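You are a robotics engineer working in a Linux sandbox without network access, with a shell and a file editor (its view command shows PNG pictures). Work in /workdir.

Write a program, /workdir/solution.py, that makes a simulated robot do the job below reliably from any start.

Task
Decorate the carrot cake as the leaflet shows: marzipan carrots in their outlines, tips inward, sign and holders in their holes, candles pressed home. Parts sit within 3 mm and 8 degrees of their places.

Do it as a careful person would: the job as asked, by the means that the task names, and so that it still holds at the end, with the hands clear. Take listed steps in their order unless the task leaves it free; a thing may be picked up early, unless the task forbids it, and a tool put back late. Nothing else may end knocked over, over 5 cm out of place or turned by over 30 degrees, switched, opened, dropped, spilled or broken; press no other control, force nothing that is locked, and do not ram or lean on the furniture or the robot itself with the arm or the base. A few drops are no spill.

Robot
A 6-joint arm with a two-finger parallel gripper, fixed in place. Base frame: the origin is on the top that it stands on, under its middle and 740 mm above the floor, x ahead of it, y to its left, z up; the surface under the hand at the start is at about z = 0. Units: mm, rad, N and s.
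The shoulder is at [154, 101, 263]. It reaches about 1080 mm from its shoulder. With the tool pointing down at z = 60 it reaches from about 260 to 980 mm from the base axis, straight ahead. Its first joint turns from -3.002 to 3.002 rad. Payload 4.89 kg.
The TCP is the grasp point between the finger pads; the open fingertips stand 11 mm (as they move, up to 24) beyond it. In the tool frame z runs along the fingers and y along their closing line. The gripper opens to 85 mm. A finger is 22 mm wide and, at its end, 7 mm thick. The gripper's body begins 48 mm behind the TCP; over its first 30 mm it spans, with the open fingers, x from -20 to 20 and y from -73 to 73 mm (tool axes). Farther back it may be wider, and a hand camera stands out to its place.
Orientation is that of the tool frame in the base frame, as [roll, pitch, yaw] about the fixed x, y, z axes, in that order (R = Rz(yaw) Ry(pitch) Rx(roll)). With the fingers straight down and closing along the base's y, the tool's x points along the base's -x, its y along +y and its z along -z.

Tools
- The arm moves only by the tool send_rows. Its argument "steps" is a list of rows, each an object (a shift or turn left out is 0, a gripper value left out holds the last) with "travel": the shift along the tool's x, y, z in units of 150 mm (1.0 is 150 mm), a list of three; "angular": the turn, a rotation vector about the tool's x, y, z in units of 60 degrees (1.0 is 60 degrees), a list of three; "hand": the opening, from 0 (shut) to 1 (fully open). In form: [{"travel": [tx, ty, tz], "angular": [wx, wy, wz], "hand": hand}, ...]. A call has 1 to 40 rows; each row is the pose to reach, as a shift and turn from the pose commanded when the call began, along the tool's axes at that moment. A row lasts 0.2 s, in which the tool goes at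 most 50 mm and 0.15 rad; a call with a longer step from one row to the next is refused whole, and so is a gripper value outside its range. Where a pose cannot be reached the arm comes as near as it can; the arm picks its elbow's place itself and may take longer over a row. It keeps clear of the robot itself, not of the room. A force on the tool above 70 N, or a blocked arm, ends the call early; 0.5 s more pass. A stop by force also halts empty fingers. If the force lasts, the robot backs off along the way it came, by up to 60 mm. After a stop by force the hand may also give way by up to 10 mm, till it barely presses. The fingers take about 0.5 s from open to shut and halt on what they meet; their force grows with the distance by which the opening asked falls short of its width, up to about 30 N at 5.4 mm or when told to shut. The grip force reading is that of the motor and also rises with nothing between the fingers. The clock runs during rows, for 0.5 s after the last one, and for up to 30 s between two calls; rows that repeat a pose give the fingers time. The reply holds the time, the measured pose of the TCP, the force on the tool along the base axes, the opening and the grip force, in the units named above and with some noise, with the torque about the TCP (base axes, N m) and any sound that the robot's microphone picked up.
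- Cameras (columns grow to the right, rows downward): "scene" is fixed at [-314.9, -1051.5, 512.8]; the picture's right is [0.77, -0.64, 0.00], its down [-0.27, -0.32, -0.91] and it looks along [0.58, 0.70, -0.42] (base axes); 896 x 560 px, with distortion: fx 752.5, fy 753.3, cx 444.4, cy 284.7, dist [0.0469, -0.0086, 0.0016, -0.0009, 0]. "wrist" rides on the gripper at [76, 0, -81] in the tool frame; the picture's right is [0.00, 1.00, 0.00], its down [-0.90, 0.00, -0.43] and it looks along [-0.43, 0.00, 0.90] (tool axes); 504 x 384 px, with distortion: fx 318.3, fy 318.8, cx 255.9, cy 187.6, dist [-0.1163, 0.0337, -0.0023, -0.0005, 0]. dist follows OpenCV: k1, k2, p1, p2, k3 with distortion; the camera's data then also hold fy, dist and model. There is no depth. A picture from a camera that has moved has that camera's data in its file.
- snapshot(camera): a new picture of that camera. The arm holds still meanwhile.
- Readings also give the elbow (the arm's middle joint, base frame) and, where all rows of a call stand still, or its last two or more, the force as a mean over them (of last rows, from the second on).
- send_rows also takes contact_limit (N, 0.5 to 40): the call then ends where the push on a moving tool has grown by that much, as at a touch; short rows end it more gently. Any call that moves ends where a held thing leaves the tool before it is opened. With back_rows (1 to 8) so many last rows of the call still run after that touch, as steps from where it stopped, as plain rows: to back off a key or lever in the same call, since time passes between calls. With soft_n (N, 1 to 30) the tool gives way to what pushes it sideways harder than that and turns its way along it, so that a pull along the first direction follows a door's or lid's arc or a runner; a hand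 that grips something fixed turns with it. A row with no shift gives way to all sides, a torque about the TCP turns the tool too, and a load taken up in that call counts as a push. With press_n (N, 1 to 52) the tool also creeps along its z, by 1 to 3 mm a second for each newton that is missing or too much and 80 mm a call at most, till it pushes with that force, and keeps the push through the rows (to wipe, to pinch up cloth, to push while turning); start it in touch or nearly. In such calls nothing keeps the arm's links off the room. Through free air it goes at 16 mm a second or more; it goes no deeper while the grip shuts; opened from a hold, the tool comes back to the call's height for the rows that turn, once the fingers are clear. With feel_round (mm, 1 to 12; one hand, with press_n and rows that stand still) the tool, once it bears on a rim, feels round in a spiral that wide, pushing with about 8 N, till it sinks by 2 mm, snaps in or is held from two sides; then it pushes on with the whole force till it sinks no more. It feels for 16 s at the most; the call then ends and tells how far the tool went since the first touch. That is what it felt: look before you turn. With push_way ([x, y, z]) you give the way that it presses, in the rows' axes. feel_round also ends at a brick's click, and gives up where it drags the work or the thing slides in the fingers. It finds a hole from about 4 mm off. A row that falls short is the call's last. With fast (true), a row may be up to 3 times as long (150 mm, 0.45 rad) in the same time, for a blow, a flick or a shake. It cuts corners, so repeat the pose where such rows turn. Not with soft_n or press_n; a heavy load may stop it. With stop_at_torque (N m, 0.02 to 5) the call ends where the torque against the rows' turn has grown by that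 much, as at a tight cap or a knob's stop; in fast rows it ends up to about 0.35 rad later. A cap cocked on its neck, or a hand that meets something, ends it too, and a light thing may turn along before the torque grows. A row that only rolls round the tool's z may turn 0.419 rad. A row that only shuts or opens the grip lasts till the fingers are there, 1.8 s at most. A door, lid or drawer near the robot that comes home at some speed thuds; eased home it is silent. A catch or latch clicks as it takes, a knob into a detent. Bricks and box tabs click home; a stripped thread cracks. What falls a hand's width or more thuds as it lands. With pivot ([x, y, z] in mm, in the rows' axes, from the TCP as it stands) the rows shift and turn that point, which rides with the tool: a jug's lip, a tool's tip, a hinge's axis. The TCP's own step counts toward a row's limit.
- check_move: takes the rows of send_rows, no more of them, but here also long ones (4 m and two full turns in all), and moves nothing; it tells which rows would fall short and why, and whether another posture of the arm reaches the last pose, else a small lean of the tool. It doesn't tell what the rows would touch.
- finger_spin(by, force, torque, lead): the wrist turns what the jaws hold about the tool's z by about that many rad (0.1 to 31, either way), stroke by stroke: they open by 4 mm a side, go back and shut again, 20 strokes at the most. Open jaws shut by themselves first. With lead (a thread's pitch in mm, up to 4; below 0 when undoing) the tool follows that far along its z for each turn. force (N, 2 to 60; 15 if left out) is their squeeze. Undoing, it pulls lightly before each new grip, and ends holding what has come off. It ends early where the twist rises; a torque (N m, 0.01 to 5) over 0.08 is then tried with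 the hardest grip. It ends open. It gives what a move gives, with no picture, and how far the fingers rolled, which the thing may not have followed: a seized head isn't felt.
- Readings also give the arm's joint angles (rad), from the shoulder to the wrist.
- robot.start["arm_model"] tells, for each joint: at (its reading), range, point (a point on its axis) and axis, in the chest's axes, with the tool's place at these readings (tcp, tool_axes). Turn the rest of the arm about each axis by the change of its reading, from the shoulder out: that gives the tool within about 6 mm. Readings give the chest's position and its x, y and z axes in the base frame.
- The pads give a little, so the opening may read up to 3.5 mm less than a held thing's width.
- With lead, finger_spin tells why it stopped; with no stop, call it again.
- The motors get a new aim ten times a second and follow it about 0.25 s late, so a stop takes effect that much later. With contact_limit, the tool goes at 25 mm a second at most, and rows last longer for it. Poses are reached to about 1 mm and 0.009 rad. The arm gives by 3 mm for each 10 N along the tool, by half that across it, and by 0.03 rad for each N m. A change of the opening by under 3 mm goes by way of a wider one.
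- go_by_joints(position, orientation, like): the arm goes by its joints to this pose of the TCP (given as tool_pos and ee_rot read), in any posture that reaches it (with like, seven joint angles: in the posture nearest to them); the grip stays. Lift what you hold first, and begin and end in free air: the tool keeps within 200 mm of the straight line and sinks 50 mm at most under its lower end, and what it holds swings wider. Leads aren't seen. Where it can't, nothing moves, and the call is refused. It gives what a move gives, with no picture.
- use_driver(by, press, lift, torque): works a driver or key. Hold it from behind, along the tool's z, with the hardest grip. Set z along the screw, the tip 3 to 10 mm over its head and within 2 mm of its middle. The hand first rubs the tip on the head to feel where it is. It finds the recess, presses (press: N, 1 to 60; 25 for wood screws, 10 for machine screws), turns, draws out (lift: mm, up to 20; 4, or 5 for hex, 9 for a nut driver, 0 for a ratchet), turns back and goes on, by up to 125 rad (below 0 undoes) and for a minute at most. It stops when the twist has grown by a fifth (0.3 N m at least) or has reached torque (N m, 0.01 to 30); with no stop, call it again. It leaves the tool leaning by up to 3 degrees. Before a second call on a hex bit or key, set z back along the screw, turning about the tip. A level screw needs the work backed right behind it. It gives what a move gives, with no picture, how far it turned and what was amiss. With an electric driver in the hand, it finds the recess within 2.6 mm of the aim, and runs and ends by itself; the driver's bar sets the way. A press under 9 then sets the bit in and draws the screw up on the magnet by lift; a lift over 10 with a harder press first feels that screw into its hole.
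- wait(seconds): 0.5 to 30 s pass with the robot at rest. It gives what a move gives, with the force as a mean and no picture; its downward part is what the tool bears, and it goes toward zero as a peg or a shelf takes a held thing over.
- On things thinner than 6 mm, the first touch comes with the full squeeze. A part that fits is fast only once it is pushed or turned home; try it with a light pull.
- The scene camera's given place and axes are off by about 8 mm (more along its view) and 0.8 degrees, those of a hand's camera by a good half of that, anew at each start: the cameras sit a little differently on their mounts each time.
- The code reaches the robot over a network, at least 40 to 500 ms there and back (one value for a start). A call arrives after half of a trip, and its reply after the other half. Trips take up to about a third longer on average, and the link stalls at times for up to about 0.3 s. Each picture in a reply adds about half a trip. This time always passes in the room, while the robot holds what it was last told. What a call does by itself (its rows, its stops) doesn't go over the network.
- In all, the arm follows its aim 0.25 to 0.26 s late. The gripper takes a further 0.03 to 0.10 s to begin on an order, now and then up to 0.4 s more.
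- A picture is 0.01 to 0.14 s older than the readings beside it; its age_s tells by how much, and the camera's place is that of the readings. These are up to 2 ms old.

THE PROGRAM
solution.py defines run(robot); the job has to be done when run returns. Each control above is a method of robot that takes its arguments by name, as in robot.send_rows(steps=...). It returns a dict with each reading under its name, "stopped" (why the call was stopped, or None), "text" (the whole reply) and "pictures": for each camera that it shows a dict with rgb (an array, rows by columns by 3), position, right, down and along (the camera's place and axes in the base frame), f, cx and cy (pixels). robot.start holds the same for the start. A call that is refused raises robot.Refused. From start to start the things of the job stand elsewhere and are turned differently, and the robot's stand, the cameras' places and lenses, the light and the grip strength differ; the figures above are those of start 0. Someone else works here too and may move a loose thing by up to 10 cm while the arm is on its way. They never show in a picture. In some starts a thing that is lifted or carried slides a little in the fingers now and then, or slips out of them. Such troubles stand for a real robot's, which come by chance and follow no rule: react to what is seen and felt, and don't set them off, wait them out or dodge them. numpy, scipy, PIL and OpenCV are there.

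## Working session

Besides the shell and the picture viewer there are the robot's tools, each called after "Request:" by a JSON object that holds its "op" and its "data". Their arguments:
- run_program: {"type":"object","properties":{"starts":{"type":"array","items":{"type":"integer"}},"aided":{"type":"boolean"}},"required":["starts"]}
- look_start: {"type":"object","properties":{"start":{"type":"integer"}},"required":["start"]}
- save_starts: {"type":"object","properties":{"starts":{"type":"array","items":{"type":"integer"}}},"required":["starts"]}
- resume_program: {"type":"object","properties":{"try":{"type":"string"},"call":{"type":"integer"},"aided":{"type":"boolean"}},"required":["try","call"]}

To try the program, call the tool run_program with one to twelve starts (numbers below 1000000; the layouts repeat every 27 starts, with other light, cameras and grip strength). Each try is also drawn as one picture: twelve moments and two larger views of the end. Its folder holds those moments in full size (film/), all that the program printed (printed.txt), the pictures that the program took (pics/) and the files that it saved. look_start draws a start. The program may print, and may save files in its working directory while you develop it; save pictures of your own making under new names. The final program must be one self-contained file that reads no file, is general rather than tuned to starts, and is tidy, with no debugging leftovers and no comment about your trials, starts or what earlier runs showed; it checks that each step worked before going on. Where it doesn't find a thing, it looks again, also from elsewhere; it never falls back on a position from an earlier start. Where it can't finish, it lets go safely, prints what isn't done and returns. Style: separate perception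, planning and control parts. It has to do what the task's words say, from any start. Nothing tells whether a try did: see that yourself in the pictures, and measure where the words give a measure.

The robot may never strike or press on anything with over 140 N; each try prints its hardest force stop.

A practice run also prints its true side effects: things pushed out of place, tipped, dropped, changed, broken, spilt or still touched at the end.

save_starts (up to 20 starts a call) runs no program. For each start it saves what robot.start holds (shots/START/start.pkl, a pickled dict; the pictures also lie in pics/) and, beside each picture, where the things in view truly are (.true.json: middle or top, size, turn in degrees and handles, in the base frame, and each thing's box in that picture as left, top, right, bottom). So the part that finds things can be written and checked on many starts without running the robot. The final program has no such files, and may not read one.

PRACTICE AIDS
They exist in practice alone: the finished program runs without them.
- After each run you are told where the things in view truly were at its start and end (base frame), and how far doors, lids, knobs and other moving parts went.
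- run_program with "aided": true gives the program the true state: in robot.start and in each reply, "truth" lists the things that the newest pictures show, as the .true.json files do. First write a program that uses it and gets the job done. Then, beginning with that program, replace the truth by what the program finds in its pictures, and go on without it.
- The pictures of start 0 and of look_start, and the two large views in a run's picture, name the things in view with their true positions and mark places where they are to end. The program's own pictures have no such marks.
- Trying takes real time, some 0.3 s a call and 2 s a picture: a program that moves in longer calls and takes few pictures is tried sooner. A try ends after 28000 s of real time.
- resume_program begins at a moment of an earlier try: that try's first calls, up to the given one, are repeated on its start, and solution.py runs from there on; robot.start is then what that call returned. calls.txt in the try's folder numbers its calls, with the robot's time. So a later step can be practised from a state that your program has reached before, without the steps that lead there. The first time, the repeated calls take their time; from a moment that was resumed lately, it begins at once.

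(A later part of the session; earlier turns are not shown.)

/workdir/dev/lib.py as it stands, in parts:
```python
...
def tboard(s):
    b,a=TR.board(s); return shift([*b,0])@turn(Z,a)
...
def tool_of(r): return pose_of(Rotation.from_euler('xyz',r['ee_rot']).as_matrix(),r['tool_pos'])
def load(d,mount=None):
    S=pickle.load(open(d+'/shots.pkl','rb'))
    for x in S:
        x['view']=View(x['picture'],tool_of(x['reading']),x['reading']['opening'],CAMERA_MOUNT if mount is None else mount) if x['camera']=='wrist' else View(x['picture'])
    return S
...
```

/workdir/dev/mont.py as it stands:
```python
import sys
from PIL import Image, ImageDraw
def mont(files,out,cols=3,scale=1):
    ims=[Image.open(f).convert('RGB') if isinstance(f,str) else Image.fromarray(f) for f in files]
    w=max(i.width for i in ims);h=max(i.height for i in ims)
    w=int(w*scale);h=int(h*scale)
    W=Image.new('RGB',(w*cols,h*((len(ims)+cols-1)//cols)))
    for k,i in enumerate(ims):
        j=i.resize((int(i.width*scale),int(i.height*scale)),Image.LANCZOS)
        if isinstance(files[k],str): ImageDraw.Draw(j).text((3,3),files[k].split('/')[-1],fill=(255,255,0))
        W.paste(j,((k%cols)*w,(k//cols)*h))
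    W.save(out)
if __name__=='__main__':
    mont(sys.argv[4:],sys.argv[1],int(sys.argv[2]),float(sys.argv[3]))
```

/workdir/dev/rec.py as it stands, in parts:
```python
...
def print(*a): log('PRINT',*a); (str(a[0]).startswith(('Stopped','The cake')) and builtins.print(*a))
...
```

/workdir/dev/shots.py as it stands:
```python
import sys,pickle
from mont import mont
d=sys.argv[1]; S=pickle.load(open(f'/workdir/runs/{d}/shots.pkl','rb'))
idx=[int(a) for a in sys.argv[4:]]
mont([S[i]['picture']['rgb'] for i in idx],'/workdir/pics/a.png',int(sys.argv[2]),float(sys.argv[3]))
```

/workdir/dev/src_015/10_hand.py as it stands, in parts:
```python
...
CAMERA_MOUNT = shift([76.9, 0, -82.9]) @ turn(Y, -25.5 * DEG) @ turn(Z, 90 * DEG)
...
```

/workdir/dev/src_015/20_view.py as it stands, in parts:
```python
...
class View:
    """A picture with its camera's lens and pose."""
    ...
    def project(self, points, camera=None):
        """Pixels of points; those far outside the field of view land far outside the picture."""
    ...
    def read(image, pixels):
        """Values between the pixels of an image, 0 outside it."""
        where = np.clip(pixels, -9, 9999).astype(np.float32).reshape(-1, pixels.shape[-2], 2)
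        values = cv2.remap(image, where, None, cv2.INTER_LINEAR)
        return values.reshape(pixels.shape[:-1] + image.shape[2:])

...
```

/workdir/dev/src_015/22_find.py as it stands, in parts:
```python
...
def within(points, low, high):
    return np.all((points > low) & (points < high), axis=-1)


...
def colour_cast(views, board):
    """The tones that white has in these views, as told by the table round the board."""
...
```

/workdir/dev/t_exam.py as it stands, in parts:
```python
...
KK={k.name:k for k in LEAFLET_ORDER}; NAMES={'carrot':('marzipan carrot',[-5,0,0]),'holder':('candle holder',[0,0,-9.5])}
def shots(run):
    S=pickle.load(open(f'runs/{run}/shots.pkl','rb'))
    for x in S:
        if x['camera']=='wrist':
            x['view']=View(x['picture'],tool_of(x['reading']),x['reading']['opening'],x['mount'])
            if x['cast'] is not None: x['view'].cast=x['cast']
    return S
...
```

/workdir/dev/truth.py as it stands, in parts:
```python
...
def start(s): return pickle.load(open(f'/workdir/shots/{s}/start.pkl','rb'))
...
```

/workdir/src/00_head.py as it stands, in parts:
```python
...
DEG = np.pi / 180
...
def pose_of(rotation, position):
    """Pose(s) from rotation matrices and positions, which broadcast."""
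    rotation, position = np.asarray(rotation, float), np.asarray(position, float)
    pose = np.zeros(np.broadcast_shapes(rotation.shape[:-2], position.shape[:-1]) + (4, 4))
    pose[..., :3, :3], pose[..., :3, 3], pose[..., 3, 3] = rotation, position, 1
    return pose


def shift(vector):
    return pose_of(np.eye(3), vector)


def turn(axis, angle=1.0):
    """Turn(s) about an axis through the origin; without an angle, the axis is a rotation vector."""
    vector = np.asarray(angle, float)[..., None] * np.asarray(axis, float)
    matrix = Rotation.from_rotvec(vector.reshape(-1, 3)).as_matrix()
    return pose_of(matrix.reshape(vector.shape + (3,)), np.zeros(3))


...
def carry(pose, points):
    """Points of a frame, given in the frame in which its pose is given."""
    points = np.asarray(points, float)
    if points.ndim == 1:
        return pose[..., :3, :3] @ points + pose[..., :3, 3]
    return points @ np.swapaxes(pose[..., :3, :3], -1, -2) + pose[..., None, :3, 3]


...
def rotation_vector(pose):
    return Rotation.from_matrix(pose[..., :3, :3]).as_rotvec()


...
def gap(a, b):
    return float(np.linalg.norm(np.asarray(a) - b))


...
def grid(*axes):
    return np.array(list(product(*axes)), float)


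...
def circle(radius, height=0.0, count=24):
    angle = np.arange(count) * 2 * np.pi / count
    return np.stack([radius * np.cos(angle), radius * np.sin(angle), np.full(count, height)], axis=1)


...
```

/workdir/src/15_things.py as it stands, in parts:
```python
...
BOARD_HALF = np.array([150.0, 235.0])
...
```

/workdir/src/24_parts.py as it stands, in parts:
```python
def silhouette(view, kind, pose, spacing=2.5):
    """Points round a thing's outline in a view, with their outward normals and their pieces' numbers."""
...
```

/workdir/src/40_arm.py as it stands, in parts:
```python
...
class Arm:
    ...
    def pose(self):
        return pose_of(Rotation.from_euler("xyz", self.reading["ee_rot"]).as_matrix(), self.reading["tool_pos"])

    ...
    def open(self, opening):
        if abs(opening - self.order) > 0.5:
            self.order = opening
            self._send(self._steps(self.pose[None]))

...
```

```bash
cd /workdir && cat runs/020_start34/log.txt | cut -c1-200; ./py dev/shots.py 020_start34 3 1.0 0 1 2 3 4 5
```

```text
   #2 t=5.4 rows 7  [472.2, -199.4, 302.0] [180.   0. 160.] F [0.2, 0.2, -0.3] o 85.0 0.1  
   #3 snap 0 wrist _find_board
   #5 t=7.6 rows 7  [432.7, -24.1, 331.0] [ 180.   -0. -160.] F [-0.1, -0.4, 0.5] o 85.0 0.1  
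   #6 snap 1 wrist _find_board
   #8 t=32.1 rows 6  [375.9, -220.8, 318.1] [-180.  -20. -160.] F [-0.8, -1.4, -0.5] o 85.0 0.0  
   #9 snap 2 wrist _find_board
   #11 t=62.9 rows 15  [366.6, 284.7, 332.0] [-180.   -0.  -80.] F [-0.2, 0.0, -0.3] o 85.0 0.2  
   #12 snap 3 wrist _find_board
   #14 t=92.6 rows 19  [261.3, -372.1, 316.8] [179. -18. 171.] F [-0.1, -0.5, -0.3] o 85.0 0.0  
   #15 t=93.8 rows 3  [189.7, -405.8, 321.9] [-180.  -20.  160.] F [-0.1, 0.1, 0.0] o 85.0 0.0  
   #16 snap 4 wrist _find_board
   #18 t=101.5 rows 20  [433.6, 239.8, 325.6] [179.  -7. -89.] F [-0.3, 0.1, 0.4] o 85.0 0.1  
   #19 t=104.2 rows 10  [140.6, 447.1, 332.6] [-180.    0.  -40.] F [0.2, 0.3, 0.1] o 85.0 0.0  
   #20 snap 5 wrist _find_board
PRINT Stopped: the board is nowhere to be seen. Not on the cake: holder, sign, candle.
real 171 cpu 82 shots 6 clock 104.2
```

View /workdir/pics/a.png

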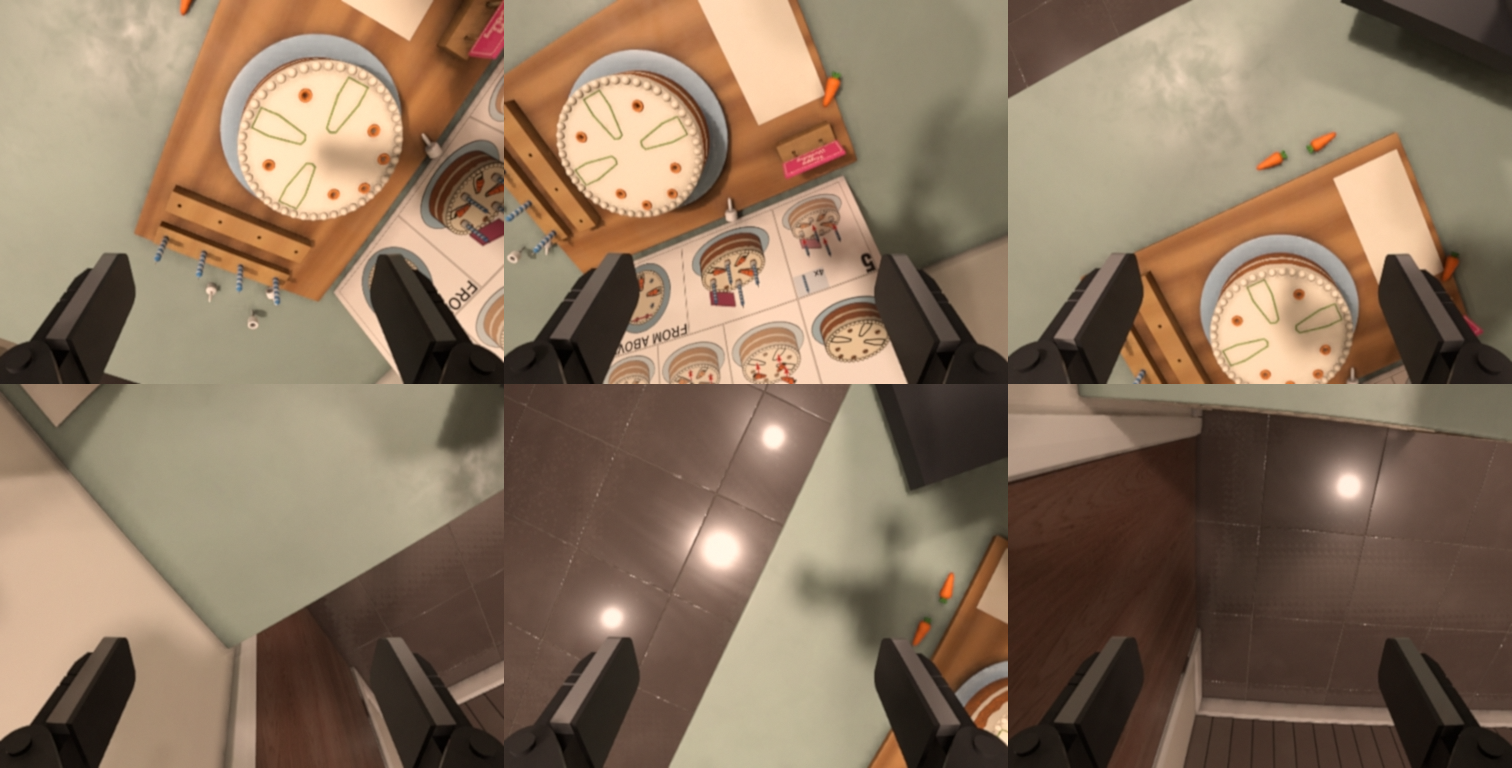

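```bash
cd /workdir && cat dev/t_exam.py dev/t_board.py dev/lib.py; ls shots | tr '\n' ' '; cat > dev/t34.py <<'E'
from lib import *
import pickle
S=pickle.load(open('/workdir/runs/020_start34/shots.pkl','rb'))
for s in S[:3]:
    r=s['reading']; T=pose_of(Rotation.from_euler('xyz',r['ee_rot']).as_matrix(),r['tool_pos'])
    v=View(s['picture'],T,r['opening'],CAMERA_MOUNT)
    print(s['board'] is not None and (s['board'][:3,3],np.degrees(rotation_vector(s['board']))))
    B=shift([518,-147,0])@turn(Z,45*DEG)
    print('cast',colour_cast([v],B))
    points = grid(np.arange(-280, 140, 8), np.arange(-330, 300, 8), [0])
    points = carry(B, points[~within(points[:, :2], -BOARD_HALF - 40, BOARD_HALF + 40)])
    px=v.project(points); ok=v.read(v.clear,px)>0.9
    print([np.percentile(v.read(t,px)[ok],[10,50,90]) for t in v.tones])
E
./py dev/t34.py
```

```text
from lib import *
KK={k.name:k for k in LEAFLET_ORDER}; NAMES={'carrot':('marzipan carrot',[-5,0,0]),'holder':('candle holder',[0,0,-9.5])}
def shots(run):
    S=pickle.load(open(f'runs/{run}/shots.pkl','rb'))
    for x in S:
        if x['camera']=='wrist':
            x['view']=View(x['picture'],tool_of(x['reading']),x['reading']['opening'],x['mount'])
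            if x['cast'] is not None: x['view'].cast=x['cast']
    return S
def world_of(x): return World(x['board'],x['cake'],[Part(KK[n],p,s,u) for n,p,s,u in x['parts']])
if __name__=='__main__':
  for run in sys.argv[1:]:
    S=shots(run); seen=set(); i=0; out=[]
    while i<len(S)-1:
        a,b=S[i],S[i+1]
        if not(a['tag'].endswith('examine') and b['tag'].endswith('examine')): i+=1; continue
        i+=2; V=[a['view'],b['view']]; w=world_of(b)
        for kn,(tn,mid) in NAMES.items():
          for t in b['truth']:
            c=np.array(t['centre']); key=(tuple(c),t['tilt'])
            if t['name']!=tn or key in seen or c[2]>40 or max(abs(gap(v.eye,c)-190) for v in V)>14 or max(np.abs(v.project(c)-v.centre).max() for v in V)>110: continue
            seen.add(key); K=KK[kn]; F=spot_parts(V,K,w,c,40)
            if not F: out.append(f"{kn[0]} t{t['tilt']} NONE"); continue
            p,sc=min(F,key=lambda f:gap(carry(f[0],mid),c)); e=carry(p,mid)-c; tilt=np.degrees(angle_between(p[:3,2],Z))
            if abs(e).max()>1 or abs(tilt-t['tilt'])>4 or t['tilt'] not in(0,1,90,92,180): out.append(f"{kn[0]} t{t['tilt']}>{tilt:.0f} {sc:.2f} ({e[0]:.1f},{e[1]:.1f},{e[2]:.1f})")
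    print(run,len(seen),' | '.join(out),flush=True)
from lib import *
C=pickle.load(open('dev/cal.pkl','rb'))
def err(B,s):
    E=inverse(tboard(s))@B; return np.r_[E[:2,3],np.degrees(rotation_vector(E)[2])].round(1)
print([ (s,e.tolist()) for s in range(27) for e in [err(find_board([View(TR.start(s)['pictures']['scene'])]),s)] if np.abs(e).max()>25 or abs(e[2])>3])
for s,d in runs().items():
    S=load(d); B=find_board([View(TR.start(s)['pictures']['scene'])]); w=World(B); e0=err(B,s)
    t=time.time(); S[0]['view'].cast=colour_cast([S[0]['view']],B); w.board,n=fit_board([S[0]['view']],w); e1=err(w.board,s)
    S=load(d,C[s][0]); V=[x['view'] for x in S[:1]+S[5:9]]; cast=colour_cast(V,w.board); w.cake=C[s][1]
    for v in V: v.cast=cast
    w.board,n2=fit_board(V,w)
    print(s,e0,e1,n,err(w.board,s),n2,cast,'%.1f'%(time.time()-t))
import glob,sys,os
os.environ.setdefault('OMP_NUM_THREADS','1'); os.environ.setdefault('OPENBLAS_NUM_THREADS','1')
sys.path.insert(0,'/workdir/dev')
for _f in sorted(glob.glob('/workdir/src/*.py')): exec(compile(open(_f).read(),_f,'exec'))
import truth as TR, pickle, time
from mont import mont
np.set_printoptions(suppress=True,linewidth=200,precision=2)
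def tboard(s):
    b,a=TR.board(s); return shift([*b,0])@turn(Z,a)
def runs(pat='01[01]'):
    R={}
    for d in sorted(glob.glob(f'/workdir/runs/{pat}_start*')): R[int(d.split('start')[-1])]=d
    return dict(sorted(R.items()))
def tool_of(r): return pose_of(Rotation.from_euler('xyz',r['ee_rot']).as_matrix(),r['tool_pos'])
def load(d,mount=None):
    S=pickle.load(open(d+'/shots.pkl','rb'))
    for x in S:
        x['view']=View(x['picture'],tool_of(x['reading']),x['reading']['opening'],CAMERA_MOUNT if mount is None else mount) if x['camera']=='wrist' else View(x['picture'])
    return S
def alltruth(S):
    K={}
    for x in S:
        for t in x['truth'] or []: K[(t['name'],tuple(t['centre']))]=t
    return list(K.values())
0 1 10 11 12 13 14 15 16 17 18 19 2 20 21 22 23 24 25 26 3 4 5 6 7 8 9 (array([ 500., -150.,    0.]), array([ 0.,  0., 45.]))
cast [ 0.02 -0.05]
[array([156.75, 177.64, 189.88]), array([0.05, 0.06, 0.09]), array([-0.18, -0.17, -0.14])]
False
cast [ 0.02 -0.05]
[array([140.65, 151.85, 159.83]), array([0.05, 0.06, 0.07]), array([-0.19, -0.18, -0.16])]
False
cast [ 0.02 -0.05]
[array([144.12, 167.47, 176.58]), array([0.05, 0.06, 0.08]), array([-0.18, -0.17, -0.15])]
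```

Request:
{"op": "save_starts", "data": {"starts": [100,101,102,103,104,105,106,107,108,109,110,111,112,113,114,115,116,117,118,119]}}

```text
shots/100: start.pkl, pics/000_scene.true.json, pics/000_wrist.true.json
shots/101: start.pkl, pics/000_scene.true.json, pics/000_wrist.true.json
shots/102: start.pkl, pics/000_scene.true.json, pics/000_wrist.true.json
shots/103: start.pkl, pics/000_scene.true.json, pics/000_wrist.true.json
shots/104: start.pkl, pics/000_scene.true.json, pics/000_wrist.true.json
shots/105: start.pkl, pics/000_scene.true.json, pics/000_wrist.true.json
shots/106: start.pkl, pics/000_scene.true.json, pics/000_wrist.true.json
shots/107: start.pkl, pics/000_scene.true.json, pics/000_wrist.true.json
shots/108: start.pkl, pics/000_scene.true.json, pics/000_wrist.true.json
shots/109: start.pkl, pics/000_scene.true.json, pics/000_wrist.true.json
shots/110: start.pkl, pics/000_scene.true.json, pics/000_wrist.true.json
shots/111: start.pkl, pics/000_scene.true.json, pics/000_wrist.true.json
shots/112: start.pkl, pics/000_scene.true.json, pics/000_wrist.true.json
shots/113: start.pkl, pics/000_scene.true.json, pics/000_wrist.true.json
shots/114: start.pkl, pics/000_scene.true.json, pics/000_wrist.true.json
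shots/115: start.pkl, pics/000_scene.true.json, pics/000_wrist.true.json
shots/116: start.pkl, pics/000_scene.true.json, pics/000_wrist.true.json
shots/117: start.pkl, pics/000_scene.true.json, pics/000_wrist.true.json
shots/118: start.pkl, pics/000_scene.true.json, pics/000_wrist.true.json
shots/119: start.pkl, pics/000_scene.true.json, pics/000_wrist.true.json
```

Request:
{"op": "save_starts", "data": {"starts": [120,121,122,123,124,125,126,127,128,129,130,131,132,133,134,135,136,137,138,139]}}

```text
shots/120: start.pkl, pics/000_scene.true.json, pics/000_wrist.true.json
shots/121: start.pkl, pics/000_scene.true.json, pics/000_wrist.true.json
shots/122: start.pkl, pics/000_scene.true.json, pics/000_wrist.true.json
shots/123: start.pkl, pics/000_scene.true.json, pics/000_wrist.true.json
shots/124: start.pkl, pics/000_scene.true.json, pics/000_wrist.true.json
shots/125: start.pkl, pics/000_scene.true.json, pics/000_wrist.true.json
shots/126: start.pkl, pics/000_scene.true.json, pics/000_wrist.true.json
shots/127: start.pkl, pics/000_scene.true.json, pics/000_wrist.true.json
shots/128: start.pkl, pics/000_scene.true.json, pics/000_wrist.true.json
shots/129: start.pkl, pics/000_scene.true.json, pics/000_wrist.true.json
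shots/130: start.pkl, pics/000_scene.true.json, pics/000_wrist.true.json
shots/131: start.pkl, pics/000_scene.true.json, pics/000_wrist.true.json
shots/132: start.pkl, pics/000_scene.true.json, pics/000_wrist.true.json
shots/133: start.pkl, pics/000_scene.true.json, pics/000_wrist.true.json
shots/134: start.pkl, pics/000_scene.true.json, pics/000_wrist.true.json
shots/135: start.pkl, pics/000_scene.true.json, pics/000_wrist.true.json
shots/136: start.pkl, pics/000_scene.true.json, pics/000_wrist.true.json
shots/137: start.pkl, pics/000_scene.true.json, pics/000_wrist.true.json
shots/138: start.pkl, pics/000_scene.true.json, pics/000_wrist.true.json
shots/139: start.pkl, pics/000_scene.true.json, pics/000_wrist.true.json
```

Request:
{"op": "save_starts", "data": {"starts": [140,141,142,143,144,145,146,147,148,149,150,151,152,153,154,155,156,157,158,159]}}

```text
shots/140: start.pkl, pics/000_scene.true.json, pics/000_wrist.true.json
shots/141: start.pkl, pics/000_scene.true.json, pics/000_wrist.true.json
shots/142: start.pkl, pics/000_scene.true.json, pics/000_wrist.true.json
shots/143: start.pkl, pics/000_scene.true.json, pics/000_wrist.true.json
shots/144: start.pkl, pics/000_scene.true.json, pics/000_wrist.true.json
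shots/145: start.pkl, pics/000_scene.true.json, pics/000_wrist.true.json
shots/146: start.pkl, pics/000_scene.true.json, pics/000_wrist.true.json
shots/147: start.pkl, pics/000_scene.true.json, pics/000_wrist.true.json
shots/148: start.pkl, pics/000_scene.true.json, pics/000_wrist.true.json
shots/149: start.pkl, pics/000_scene.true.json, pics/000_wrist.true.json
shots/150: start.pkl, pics/000_scene.true.json, pics/000_wrist.true.json
shots/151: start.pkl, pics/000_scene.true.json, pics/000_wrist.true.json
shots/152: start.pkl, pics/000_scene.true.json, pics/000_wrist.true.json
shots/153: start.pkl, pics/000_scene.true.json, pics/000_wrist.true.json
shots/154: start.pkl, pics/000_scene.true.json, pics/000_wrist.true.json
shots/155: start.pkl, pics/000_scene.true.json, pics/000_wrist.true.json
shots/156: start.pkl, pics/000_scene.true.json, pics/000_wrist.true.json
shots/157: start.pkl, pics/000_scene.true.json, pics/000_wrist.true.json
shots/158: start.pkl, pics/000_scene.true.json, pics/000_wrist.true.json
shots/159: start.pkl, pics/000_scene.true.json, pics/000_wrist.true.json
```

Request:
{"op": "save_starts", "data": {"starts": [160,161,162,163,164,165,166,167,168,169,170,171,172,173,174,175,176,177,178,34]}}

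```text
shots/160: start.pkl, pics/000_scene.true.json, pics/000_wrist.true.json
shots/161: start.pkl, pics/000_scene.true.json, pics/000_wrist.true.json
shots/162: start.pkl, pics/000_scene.true.json, pics/000_wrist.true.json
shots/163: start.pkl, pics/000_scene.true.json, pics/000_wrist.true.json
shots/164: start.pkl, pics/000_scene.true.json, pics/000_wrist.true.json
shots/165: start.pkl, pics/000_scene.true.json, pics/000_wrist.true.json
shots/166: start.pkl, pics/000_scene.true.json, pics/000_wrist.true.json
shots/167: start.pkl, pics/000_scene.true.json, pics/000_wrist.true.json
shots/168: start.pkl, pics/000_scene.true.json, pics/000_wrist.true.json
shots/169: start.pkl, pics/000_scene.true.json, pics/000_wrist.true.json
shots/170: start.pkl, pics/000_scene.true.json, pics/000_wrist.true.json
shots/171: start.pkl, pics/000_scene.true.json, pics/000_wrist.true.json
shots/172: start.pkl, pics/000_scene.true.json, pics/000_wrist.true.json
shots/173: start.pkl, pics/000_scene.true.json, pics/000_wrist.true.json
shots/174: start.pkl, pics/000_scene.true.json, pics/000_wrist.true.json
shots/175: start.pkl, pics/000_scene.true.json, pics/000_wrist.true.json
shots/176: start.pkl, pics/000_scene.true.json, pics/000_wrist.true.json
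shots/177: start.pkl, pics/000_scene.true.json, pics/000_wrist.true.json
shots/178: start.pkl, pics/000_scene.true.json, pics/000_wrist.true.json
shots/34: start.pkl, pics/000_scene.true.json, pics/000_wrist.true.json
```

```bash
cd /workdir; cat dev/truth.py dev/mont.py
```

```text
import pickle,json,numpy as np,glob
np.set_printoptions(suppress=True,linewidth=200,precision=2)
def things(s):
    T=[]
    for f in sorted(glob.glob(f'/workdir/shots/{s}/pics/*.true.json')):
        for t in json.load(open(f))['things']:
            if not any(u['name']==t['name'] and u['centre']==t['centre'] for u in T): T.append(t)
    return T
def board(s):
    T=things(s); c=[t for t in T if t['name']=='birthday candle']; g=[t for t in T if t['name']=='birthday sign']
    a=np.radians(c[0]['yaw']-90) 
    if g: a=np.radians(g[0]['yaw']+90)
    R=np.array([[np.cos(a),-np.sin(a)],[np.sin(a),np.cos(a)]])
    if len(c)==4: b=np.mean([t['centre'][:2] for t in c],0)-R@[-22.5,-210]
    else: b=np.array(g[0]['centre'][:2])-R@[97,180]
    return b,a
def start(s): return pickle.load(open(f'/workdir/shots/{s}/start.pkl','rb'))
if __name__=='__main__':
  for s in range(27):
    st=start(s); T=things(s); b,a=board(s); ck=[t for t in T if t['name']=='carrot cake'][0]
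    R=np.array([[np.cos(a),-np.sin(a)],[np.sin(a),np.cos(a)]])
    print(s,len(T),'board',b.round(),round(np.degrees(a)),'cake',ck['centre'],((ck['centre'][:2]-b)@R).round(),ck['yaw'],'tool',st['tool_pos'],round(st['ee_rot'][2],2),'cam',st['pictures']['scene']['position'])
  print(st.keys(), st['pictures']['scene'].keys())
import sys
from PIL import Image, ImageDraw
def mont(files,out,cols=3,scale=1):
    ims=[Image.open(f).convert('RGB') if isinstance(f,str) else Image.fromarray(f) for f in files]
    w=max(i.width for i in ims);h=max(i.height for i in ims)
    w=int(w*scale);h=int(h*scale)
    W=Image.new('RGB',(w*cols,h*((len(ims)+cols-1)//cols)))
    for k,i in enumerate(ims):
        j=i.resize((int(i.width*scale),int(i.height*scale)),Image.LANCZOS)
        if isinstance(files[k],str): ImageDraw.Draw(j).text((3,3),files[k].split('/')[-1],fill=(255,255,0))
        W.paste(j,((k%cols)*w,(k//cols)*h))
    W.save(out)
if __name__=='__main__':
    mont(sys.argv[4:],sys.argv[1],int(sys.argv[2]),float(sys.argv[3]))
```

```bash
cd /workdir && cat > dev/t_cast.py <<'E'
from lib import *
ids=sorted(int(x) for x in os.listdir('shots'))
rows=[]
for s in ids:
    st=TR.start(s); B=tboard(s%27); o=[s]
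    for cam in('scene','wrist'):
        v=View(st['pictures'][cam]) if cam=='scene' else View(st['pictures'][cam],tool_of(st),st['opening'],CAMERA_MOUNT)
        points = grid(np.arange(-280, 140, 8), np.arange(-330, 300, 8), [0])
        points = carry(B, points[~within(points[:, :2], -BOARD_HALF - 40, BOARD_HALF + 40)])
        px=v.project(points); ok=v.read(v.clear,px)>0.9
        l,r,b=[v.read(t,px)[ok] for t in v.tones]
        g=v.rgb[...,1]; noise=np.median(np.abs(g-cv2.GaussianBlur(g,(0,0),1.5)))
        o+=[np.median(l),np.median(r),np.median(b),noise,(v.rgb.max(-1)>251).mean()]
    rows.append(o)
A=np.array(rows); pickle.dump(A,open('dev/casts.pkl','wb'))
np.set_printoptions(precision=3)
print(np.percentile(A[:,1:],[0,2,10,50,90,98,100],axis=0))
for c in (6,7,8,9,10): o=np.argsort(A[:,c]); print(c,A[o[:4],0],A[o[-4:],0])
print(np.corrcoef(A[:,[2,3,7,8]].T))
ex=[int(A[np.argsort(A[:,c])[k],0]) for c in (6,7,8) for k in (0,-1)]+[int(A[np.argsort(A[:,c])[k],0]) for c,k in ((9,-1),(10,-1),(6,1),(7,1),(7,-2),(9,0))]
print(ex); mont([TR.start(s)['pictures']['wrist']['rgb'] for s in ex],'pics/a.png',4,0.8)
E
./py dev/t_cast.py
```

```text
[[109.895  -0.142  -0.128   0.692   0.        nan     nan     nan   0.622   0.   ]
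 [119.348  -0.135  -0.121   0.7     0.        nan     nan     nan   0.626   0.   ]
 [145.335  -0.112  -0.107   0.728   0.        nan     nan     nan   0.662   0.   ]
 [165.434  -0.079  -0.088   0.788   0.        nan     nan     nan   0.829   0.003]
 [186.356  -0.055  -0.052   0.855   0.012     nan     nan     nan   1.072   0.086]
 [194.505  -0.034  -0.038   0.887   0.031     nan     nan     nan   1.168   0.153]
 [202.245  -0.028  -0.035   0.903   0.09      nan     nan     nan   1.311   0.271]]
6 [143. 105. 135. 159.] [117. 172.   6. 154.]
7 [  7. 105. 113. 107.] [118.   0.   6. 178.]
8 [ 34. 169. 100. 163.] [  0. 118. 117. 178.]
9 [135. 157. 130. 167.] [147. 163.  22.  21.]
10 [ 5.  4. 11.  9.] [153.  24.  34.   2.]
[[ 1.    -0.709    nan    nan]
 [-0.709  1.       nan    nan]
 [   nan    nan    nan    nan]
 [   nan    nan    nan    nan]]
[143, 154, 7, 178, 34, 178, 21, 2, 105, 105, 6, 135]
numpy/_core/fromnumeric.py:3860: RuntimeWarning: Mean of empty slice.
  return _methods._mean(a, axis=axis, dtype=dtype,
numpy/_core/_methods.py:144: RuntimeWarning: invalid value encountered in divide
  ret = ret.dtype.type(ret / rcount)
```

View /workdir/pics/a.png

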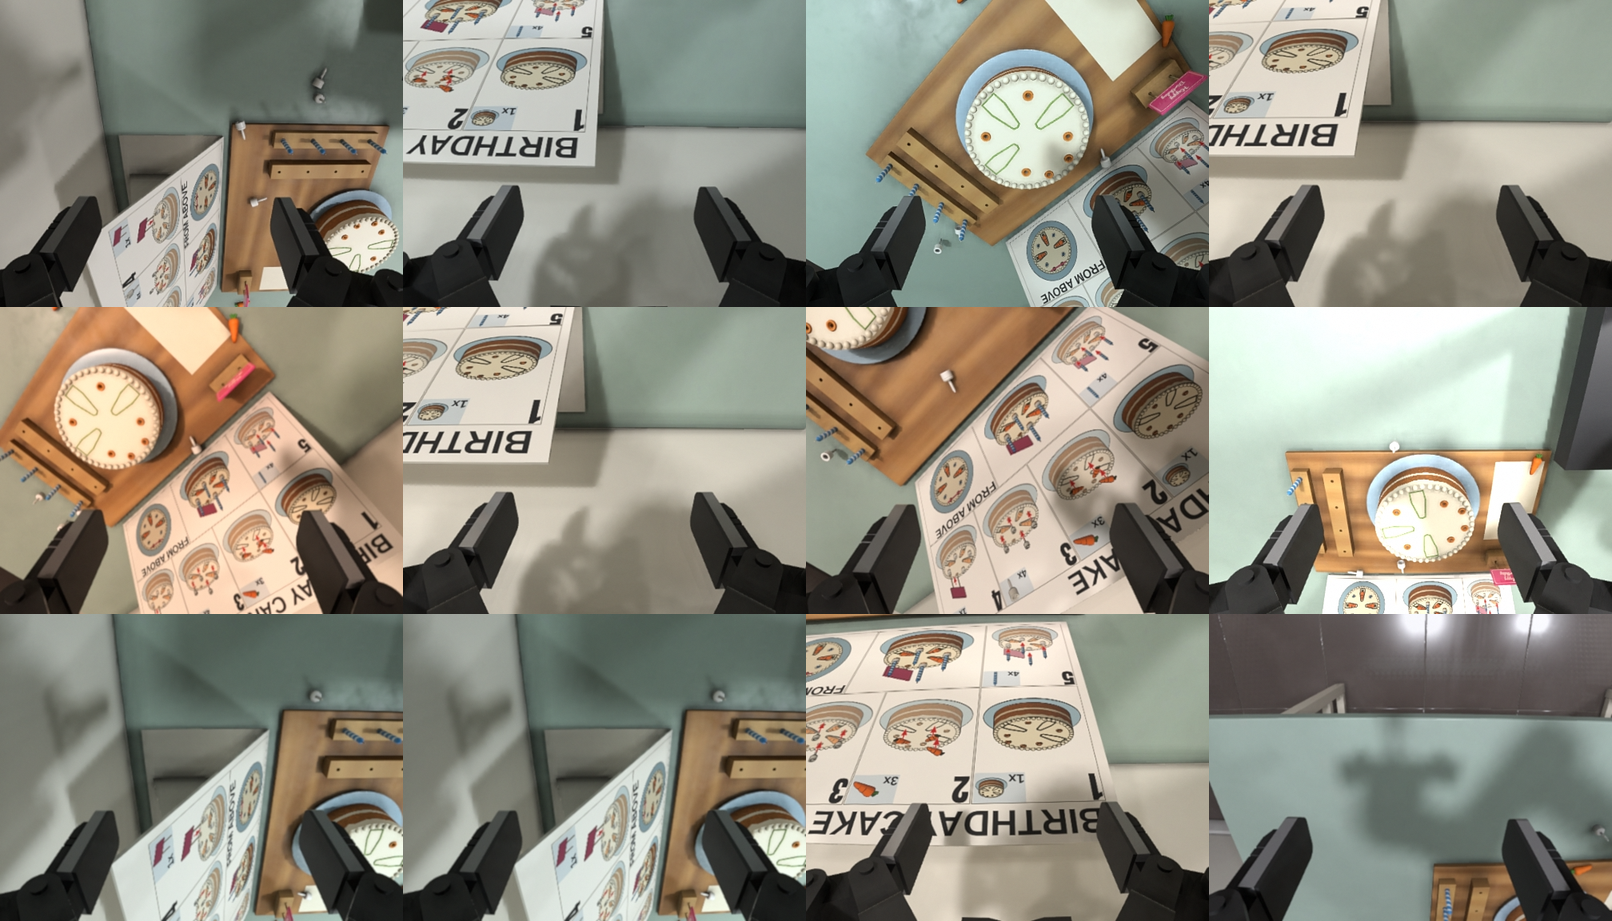

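```bash
cd /workdir && grep -n -A60 'EXAMINE holder \[ *413' runs/020_start30/log.txt | sed -E 's/ +/ /g' | cut -c1-190 | grep -v 'snap' | head -64; grep -n 'LOWERED' runs/020_start30/log.txt; grep SEATED runs/020_start30/log.txt | head -3; grep BEAR runs/020_start30/log.txt
```

```text
138:EXAMINE holder [ 413.5 -369.3 7.9] tilt 90 yaw 105 err [-0. 0.5 -0.1] ttilt 90 tyaw 15.0
139-ADVANCE holder cpu 67 clock 229.0
140- #144 t=234.1 rows 1 [390.0, -422.5, 95.4] [-180. -0. -0.] F [-0.9, -0.1, 0.1] o 31.4 0.1 ['mean force: [-0.03, -0.05, -0.16]']
141- #146 t=238.4 rows 17 [406.6, -344.5, 96.5] [-180. 15. 105.] F [0.4, -0.9, -0.4] o 31.4 0.1 
143-CONFIRM holder [ 413.5 -369.3 8. ] tilt 90 yaw 105 err [ 0.1 0.5 -0. ] ttilt 90 tyaw 15.0
144- #149 t=240.2 rows 2 [406.8, -345.2, 94.9] [180. 15. 105.] F [0.6, -0.4, 0.1] o 31.4 0.1 
145- #150 t=243.4 rows 13 {'contact_limit': 4.0} [411.9, -360.1, 39.0] [180. 15. 105.] F [0.3, -0.1, -0.4] o 31.4 0.0 
146- #151 t=244.4 rows 2 [411.8, -360.1, 39.0] [180. 15. 105.] F [0.4, -0.3, 0.1] o 31.4 0.0 
147- #152 t=245.3 rows 2 [410.6, -359.3, 39.1] [180. 15. 105.] F [-0.6, -0.3, 0.1] o 31.4 0.1 
148- #153 t=247.3 rows 7 {'contact_limit': 4.0} [410.5, -361.7, 27.9] [180. 15. 105.] F [-0.5, -0.9, -0.4] o 31.4 0.0 
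149- #154 t=248.3 rows 2 [411.1, -362.5, 28.0] [180. 15. 105.] F [-0.4, -0.6, -0.8] o 31.4 0.1 
150- #155 t=249.3 rows 1 [411.1, -362.5, 28.0] [180. 15. 105.] F [0.9, 1.1, -0.4] o 15.9 22.6 ['mean force: [0.24, 0.15, -0.3]']
151-TOOK holder grip 0 o32>15.9 14v pad(-0,3) 
152- #156 t=250.4 rows 3 [412.1, -362.2, 32.9] [180. 15. 105.] F [-0.3, -0.3, 0.0] o 15.9 22.8 
153- #157 t=252.2 rows 6 [406.6, -351.7, 83.4] [180. 15. 105.] F [-0.3, 0.3, 0.3] o 15.9 22.9 
154- #159 t=257.2 rows 21 [536.0, -216.1, 143.2] [178. -75. 94.] F [0.1, -0.2, 0.3] o 15.9 22.6 
155- #160 t=258.2 rows 2 [537.8, -216.2, 145.2] [-179. -75. 92.] F [-0.1, 0.6, -0.7] o 15.9 22.1 
156-HOVER 2 d6 75^ pt0
158-CAKE NOT CONFIRMED
159- #163 t=262.3 rows 15 [542.2, -145.9, 183.0] [180. 0. 140.] F [0.7, 0.4, 0.5] o 15.9 23.1 
161- #166 t=265.9 rows 13 [570.9, -188.1, 176.5] [180. 0. 60.] F [-0.2, 0.2, 0.4] o 15.9 22.3 
163-CAKE [-0. 0.1 0.1] [ 0. -0.1 0. ]
164- #169 t=270.6 rows 18 [535.8, -217.3, 145.3] [180. -75. 92.] F [-1.0, 0.4, 0.3] o 15.9 22.9 
165- #170 t=271.6 rows 2 [537.6, -215.6, 145.2] [180. -75. 92.] F [0.1, -0.5, 0.1] o 15.9 22.5 
166-HOVER 2 d6 75^ pt0
168- #172 t=273.9 rows 8 {'contact_limit': 4.0} [537.8, -217.6, 118.4] [180. -75. 92.] F [0.3, -0.1, -0.1] o 15.9 23.1 
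169- #173 t=274.9 rows 2 [537.0, -215.4, 120.4] [180. -75. 92.] F [0.3, -0.2, 0.7] o 15.9 22.9 
170- #174 t=275.8 rows 2 [536.2, -216.2, 120.4] [180. -75. 92.] F [0.1, -0.4, 0.0] o 15.9 22.8 
171- #175 t=279.1 rows 22 {'contact_limit': 8.0, 'soft_n': 1.5} [536.2, -216.5, 110.3] [180. -75. 92.] F [0.3, 0.2, -0.5] o 15.9 23.0 STOP stopped in row 14: the force on the tool changed by
172- #176 t=280.5 rows 4 [535.0, -215.9, 119.8] [180. -75. 92.] F [0.3, -0.3, 0.7] o 15.9 22.4 
173- #177 t=281.8 rows 4 [539.1, -216.3, 144.4] [180. -75. 92.] F [1.5, -1.1, -0.9] o 15.9 22.9 
174-LOWERED False 
175- #179 t=283.1 rows 2 [536.1, -217.4, 145.4] [180. -75. 92.] F [1.0, 0.7, -0.2] o 15.9 22.9 
176- #180 t=284.1 rows 2 [536.7, -216.3, 145.2] [178. -75. 94.] F [-1.1, -0.4, -0.4] o 15.9 23.4 
177-HOVER 2 d6 75^ pt0
179- #182 t=286.4 rows 8 {'contact_limit': 4.0} [536.6, -212.7, 120.1] [178. -75. 94.] F [-0.2, -0.7, 0.0] o 15.9 22.1 
180- #183 t=287.4 rows 2 [536.6, -212.8, 120.2] [178. -75. 94.] F [0.1, -0.7, 0.0] o 15.9 22.9 
181- #184 t=288.3 rows 2 [536.2, -214.8, 120.0] [178. -75. 94.] F [0.7, 0.3, 0.2] o 15.9 22.6 
182- #185 t=291.6 rows 22 {'contact_limit': 8.0, 'soft_n': 1.5} [536.6, -215.6, 110.0] [178. -75. 94.] F [0.2, 0.8, 0.0] o 15.9 22.9 STOP stopped in row 14: the force on the tool changed by 
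183- #186 t=293.0 rows 4 [535.9, -214.9, 121.0] [178. -75. 94.] F [0.1, -0.3, 0.2] o 15.9 23.2 
184- #187 t=294.4 rows 4 [536.8, -216.3, 143.6] [178. -75. 94.] F [-0.5, 0.5, 0.3] o 15.9 22.7 
185-LOWERED False (2, 0) 
186- #189 t=295.6 rows 2 [535.9, -216.7, 145.1] [178. -75. 94.] F [0.2, 0.5, 0.5] o 15.9 22.9 
187- #190 t=296.6 rows 2 [537.3, -216.6, 145.3] [180. -75. 92.] F [0.6, 0.4, 0.4] o 15.9 22.8 
188-HOVER 2 d6 75^ pt0
190- #192 t=298.9 rows 8 {'contact_limit': 4.0} [537.0, -219.2, 120.0] [180. -75. 92.] F [-0.4, -0.3, -0.9] o 15.9 22.8 
191- #193 t=299.8 rows 2 [536.4, -218.2, 119.9] [180. -75. 92.] F [-0.9, 0.1, 0.6] o 15.9 23.1 
192- #194 t=303.0 rows 22 {'contact_limit': 8.0, 'soft_n': 1.5} [536.4, -218.3, 110.1] [180. -75. 92.] F [-0.4, -0.3, 0.6] o 15.9 22.8 STOP stopped in row 14: the force on the tool changed b
193- #195 t=304.4 rows 4 [536.0, -217.8, 120.1] [180. -75. 92.] F [-0.3, 0.1, -0.2] o 15.9 22.9 
194- #196 t=305.8 rows 4 [538.3, -216.6, 144.4] [180. -75. 92.] F [-0.3, -0.2, 0.1] o 15.9 22.9 
195-LOWERED False (-2, 0) 
196- #198 t=307.0 rows 2 [536.9, -216.2, 145.5] [180. -75. 92.] F [0.0, 0.1, 0.8] o 15.9 22.7 
197- #199 t=308.0 rows 2 [535.8, -216.6, 145.6] [178. -75. 94.] F [-0.2, -0.9, 0.3] o 15.9 23.2 
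198-HOVER 2 d6 75^ pt0
174:LOWERED False  
185:LOWERED False (2, 0) 
195:LOWERED False (-2, 0) 
206:LOWERED False (0, 1.8) 
217:LOWERED False (0, -1.8) 
228:LOWERED False (4.5, 0) 
238:LOWERED False (-4.5, 0) 
246:LOWERED True (7, 0) 
445:LOWERED True  heard: snap
  SEATED holder 2 0.56 [-0.6  0.7  0.5] [ 3.8  2.8 -0. ] err [-1.4 -0.5 -0.1] ttilt 0 tyaw 92.0
  SEATED holder 2 0.71 [-0.   0.9  0.2] [ 3.1  2.2 -0. ] err [-0.7 -0.1  0.6] ttilt 0 tyaw 92.0
  SEATED sign 0 0.76 [-2.4  0.1 -0.2] [-1.9 -5.4 -1.1] err [1.  0.5 0.4] ttilt 3 tyaw -43.0
BEARINGS mount [-2.4  1.9 -4.2] [ 0.1  0.2 -0.7] cake [ 533.8 -142.    79.5] [-0.   0.  47.3] board [ 517.9 -147.1] [([534.0, -142.0, 46.0], -43.0), ([518.0, -147.0, 16.0], -45.0)]
```

```bash
cd /workdir && sed -n '/EXAMINE holder \[ *707/,/PRINT/p' runs/020_start30/log.txt | sed -E 's/ +/ /g' | cut -c1-220; grep -B6 -A6 -n 'STOP.*70\|STOP.*force' runs/020_start31/log.txt | sed -E 's/ +/ /g' | cut -c1-250 | head -40
```

```text
EXAMINE holder [ 707.2 -201.2 18. ] tilt 90 yaw 147 err [ 0.2 -0.4 0. ] ttilt 92 tyaw -123.0
ADVANCE holder cpu 42 clock 62.3
 #26 t=69.8 rows 1 [665.3, -233.8, 104.3] [180. 0. 100.] F [-0.1, -0.3, 0.0] o 32.1 0.1 ['mean force: [-0.04, -0.07, -0.17]']
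 #28 t=72.2 rows 8 [709.9, -203.3, 105.2] [-180. -0. 147.] F [-0.3, 0.4, -0.7] o 32.1 0.1 
 #30 snap 8 wrist pinch/confirm
CONFIRM holder [ 707.5 -201.4 18. ] tilt 90 yaw 147 err [ 0.4 -0.6 -0. ] ttilt 92 tyaw -123.0
 #31 t=73.9 rows 2 [708.4, -202.8, 107.3] [-180. -0. 146.] F [-0.3, -0.3, -0.8] o 32.1 0.1 
 #32 t=77.1 rows 13 {'contact_limit': 4.0} [710.4, -201.0, 50.7] [-180. -0. 147.] F [1.0, -0.4, 0.2] o 32.1 0.0 
 #33 t=78.1 rows 2 [710.4, -202.7, 48.7] [-180. -0. 147.] F [0.2, -0.1, 0.2] o 32.1 0.1 
 #34 t=79.0 rows 2 [709.6, -203.3, 48.7] [180. -0. 146.] F [0.2, -0.4, 0.4] o 32.1 0.1 
 #35 t=81.0 rows 7 {'contact_limit': 4.0} [708.6, -201.3, 36.7] [-180. -0. 147.] F [-0.2, 0.8, -0.2] o 32.1 0.1 
 #36 t=82.0 rows 2 [709.5, -203.3, 36.4] [-180. -0. 146.] F [-0.8, -0.3, 0.1] o 32.1 0.1 
 #37 t=83.0 rows 2 [710.8, -203.7, 36.5] [-180. -0. 147.] F [-0.8, -0.7, -0.5] o 32.1 0.0 
 #38 t=83.9 rows 1 [710.8, -203.7, 36.5] [-180. -0. 147.] F [0.3, 0.4, 0.1] o 0.1 17.9 ['mean force: [-0.01, 0.05, -0.1]']
 #39 t=84.9 rows 1 [710.8, -203.7, 36.5] [-180. -0. 147.] F [-0.3, -0.4, 0.1] o 32.2 0.1 ['mean force: [-0.1, -0.13, 0.01]']
 #40 t=86.8 rows 7 [708.5, -201.6, 106.9] [-180. 0. 147.] F [0.1, 0.1, -0.1] o 32.2 0.1 
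PRINT Trying again: the fingers did not get hold of the holder.
182-TOOK sign grip 1 o85>69.7 0 pad(0,0) bench
183- #186 t=335.5 rows 3 [542.4, 28.7, 32.8] [-180. 0. -133.] F [0.7, -0.9, -0.6] o 69.7 33.8 
184- #187 t=337.4 rows 6 [542.5, 28.6, 84.2] [-180. 0. -133.] F [-0.6, 0.7, 0.0] o 69.7 33.4 
185- #189 t=340.5 rows 10 [525.0, -3.7, 69.0] [-180. -0. 169.] F [-0.9, 0.2, -0.6] o 69.7 33.0 
186- #190 t=341.6 rows 2 [522.4, -3.9, 69.1] [180. 0. 169.] F [0.4, -0.9, 0.0] o 69.7 33.2 
187-HOVER -1 d0 0 pt90
188: #191 t=345.7 rows 28 {'contact_limit': 2.5} [522.8, -4.2, 47.7] [180. 0. 169.] F [-0.1, 0.5, 1.2] o 69.7 34.0 STOP stopped in row 17: the force on the tool changed by as much as was asked; the commanded pose now lies on the row's line, as far al
189- #192 t=346.7 rows 1 [523.7, -4.0, 48.0] [180. 0. 169.] F [-0.1, -0.2, 0.2] o 79.8 0.0 ['mean force: [0.04, 0.1, -0.05]']
190- #193 t=348.6 rows 6 [522.8, -4.6, 72.4] [180. 0. 169.] F [0.7, -0.2, -0.2] o 79.8 0.1 
191- #194 t=350.3 rows 5 [521.9, -3.7, 118.2] [180. 0. 169.] F [0.2, 0.1, 0.8] o 79.8 0.0 
192- #196 t=352.8 rows 7 [532.5, -177.7, 174.8] [-180. 0. 160.] F [-0.6, -0.6, 0.5] o 79.8 0.0 
193- #197 t=353.8 rows 1 [532.5, -177.4, 174.6] [-180. 0. 160.] F [-0.8, 0.2, 0.1] o 85.0 0.1 ['mean force: [-0.01, 0.03, -0.32]']
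194- #198 snap 34 wrist inspect/track_cake
--
215-TOOK sign grip 1 o85>70.1 7^ pad(0,5) bench
216- #218 t=385.0 rows 3 [524.7, -3.7, 36.3] [180. -8. 170.] F [-0.6, 0.3, -1.2] o 70.1 33.3 
217- #219 t=386.9 rows 6 [531.1, -5.4, 86.8] [180. -8. 170.] F [-0.9, -0.3, -0.4] o 70.1 33.3 
218- #221 t=388.6 rows 3 [523.4, -3.5, 70.2] [180. -0. 165.] F [0.2, -0.4, -0.7] o 70.1 33.8 
219- #222 t=389.7 rows 2 [523.1, -4.1, 68.4] [-180. 0. 165.] F [0.5, 0.5, -0.1] o 70.1 33.4 
220-HOVER -1 d0 0 pt105
221: #223 t=395.0 rows 28 {'contact_limit': 2.5} [522.5, -4.0, 38.1] [-180. 0. 165.] F [1.3, -0.6, 1.1] o 70.1 33.5 STOP stopped in row 23: the force on the tool changed by as much as was asked; the commanded pose now lies on the row's line, as far a
222- #224 t=396.6 rows 1 [522.5, -4.0, 38.0] [-180. 0. 165.] F [-0.6, -0.6, 0.7] o 80.1 0.1 ['mean force: [-0.04, -0.14, -0.09]']
223- #225 t=398.5 rows 6 [522.4, -4.2, 62.8] [-180. 0. 165.] F [0.3, -0.8, -0.2] o 80.1 0.0 
224- #226 t=400.2 rows 5 [522.6, -3.2, 107.4] [-180. 0. 165.] F [-0.1, -0.4, -0.7] o 80.1 0.1 
225-FIND 
226- #228 t=401.8 rows 2 [541.6, -10.3, 105.4] [180. 0. 160.] F [0.5, 1.3, 0.1] o 80.1 0.2 
227- #229 t=402.9 rows 1 [541.5, -10.4, 105.3] [180. 0. 160.] F [0.3, 0.0, -0.3] o 84.6 0.1 ['mean force: [-0.19, 0.05, -0.18]']
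--
273-TOOK sign grip 1 o85>69.9 5 pad(6,5) bench
274- #274 t=473.2 rows 3 [532.4, -6.8, 34.9] [180. -5. 157.] F [0.0, -0.2, -0.5] o 69.9 33.7 
275- #275 t=475.1 rows 6 [535.4, -8.9, 85.7] [180. -5. 157.] F [0.5, 0.5, 0.3] o 69.9 34.0 
276- #277 t=476.6 rows 2 [523.4, -3.6, 68.3] [180. 0. 159.] F [-0.3, -0.4, -0.6] o 69.9 33.5 
277- #278 t=477.6 rows 2 [522.1, -3.9, 69.1] [180. 0. 159.] F [0.7, 0.2, -0.1] o 69.9 33.9 
278-HOVER -1 d0 0 pt105
279: #279 t=483.2 rows 29 {'contact_limit': 2.5} [521.1, -3.7, 36.8] [180. 0. 159.] F [-0.2, -0.5, 1.7] o 69.9 34.1 STOP stopped in row 24: the force on the tool changed by as much as was asked; the commanded pose now lies on the row's line, as far a
280- #280 t=484.3 rows 1 [521.1, -3.7, 36.7] [180. 0. 159.] F [0.7, 0.4, 0.3] o 78.9 0.0 ['mean force: [0.32, 0.1, 0.16]']
281- #281 t=486.4 rows 7 [521.1, -3.6, 61.1] [180. 0. 159.] F [0.2, 0.4, 0.2] o 78.9 0.2 
282- #282 t=488.1 rows 5 [521.0, -3.2, 107.6] [180. 0. 159.] F [-0.7, 0.4, 0.6] o 78.9 0.0 
283-FIND 
284- #284 t=489.8 rows 2 [536.2, -7.7, 104.8] [-180. -0. 160.] F [-0.5, -0.4, -0.1] o 78.9 0.0 
```

```bash
cd /workdir && cat > dev/t_held.py <<'E'
from t_exam import *
def overlay(v,kind,pose,scale=4,half=60,centre=None):
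    c=v.project(pose[:3,3]) if centre is None else centre
    x0,y0=int(np.clip(c[0]-half,0,504-2*half)),int(np.clip(c[1]-half,0,384-2*half))
    im=cv2.resize(v.rgb[y0:y0+2*half,x0:x0+2*half].astype(np.uint8),None,fx=scale,fy=scale,interpolation=cv2.INTER_CUBIC)
    pts=silhouette(v,kind,pose)[0]
    for p in (v.project(carry(pose,pts))-[x0,y0]+0.5)*scale: cv2.circle(im,(int(p[0]),int(p[1])),1,(255,0,255),-1)
    return im
if __name__=='__main__':
  ims=[]
  for a in sys.argv[1:]:
    run,idx=a.split(':'); S=shots(run)
    for i in idx.split(','):
        x=S[int(i)]; n,p,_,_=x['held']; v=x['view']; P=v.tool@p; ims.append(overlay(v,KK[n],P))
        print(i,x['tag'],[(t['centre'],t['tilt']) for t in x['truth'] or [] if gap(t['centre'],P[:3,3])<40 and n in t['name']],carry(P,[0,0,-9.5]))
  mont(ims,'pics/a.png',3,1)
E
grep -n 'snap [0-9]* wrist' runs/020_start30/log.txt | sed -n 18,36p | tr -s ' ' | tr '\n' ';'
```

```text
99: #105 snap 17 wrist inspect/track_cake;101: #108 snap 18 wrist inspect/track_cake;105: #111 snap 19 wrist examine;107: #114 snap 20 wrist examine;112: #119 snap 21 wrist pinch/confirm;135: #140 snap 22 wrist examine;137: #143 snap 23 wrist examine;142: #148 snap 24 wrist pinch/confirm;157: #161 snap 25 wrist seat;160: #164 snap 26 wrist seat/track_cake;162: #167 snap 27 wrist seat/track_cake;167: #171 snap 28 wrist seat;178: #181 snap 29 wrist seat;189: #191 snap 30 wrist seat;199: #200 snap 31 wrist seat;210: #210 snap 32 wrist seat;221: #220 snap 33 wrist seat;232: #230 snap 34 wrist seat;242: #239 snap 35 wrist seat;
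```

```bash
cd /workdir && grep -h 'snap [0-9]* wrist seat$' runs/020_start27/log.txt runs/020_start31/log.txt; ./py dev/t_held.py 020_start30:25,26,27,28,35 020_start27:$(grep -m1 'snap [0-9]* wrist seat$' runs/020_start27/log.txt | awk '{print $3}')
```

```text
   #162 snap 23 wrist seat
   #122 snap 23 wrist seat
25 seat [([537.0, -201.0, 129.0], 7)] [ 536.97 -196.24  128.39]
26 seat/track_cake [([551.0, -153.0, 165.0], 85)] [ 550.83 -152.91  159.38]
27 seat/track_cake [([565.0, -198.0, 159.0], 85)] [ 565.36 -197.77  152.89]
28 seat [([537.0, -202.0, 129.0], 10)] [ 536.83 -195.64  128.39]
35 seat [([536.0, -202.0, 129.0], 10)] [ 536.26 -195.78  128.45]
23 seat [([174.0, -509.0, 126.0], 1)] [ 174.16 -508.3   126.54]
```

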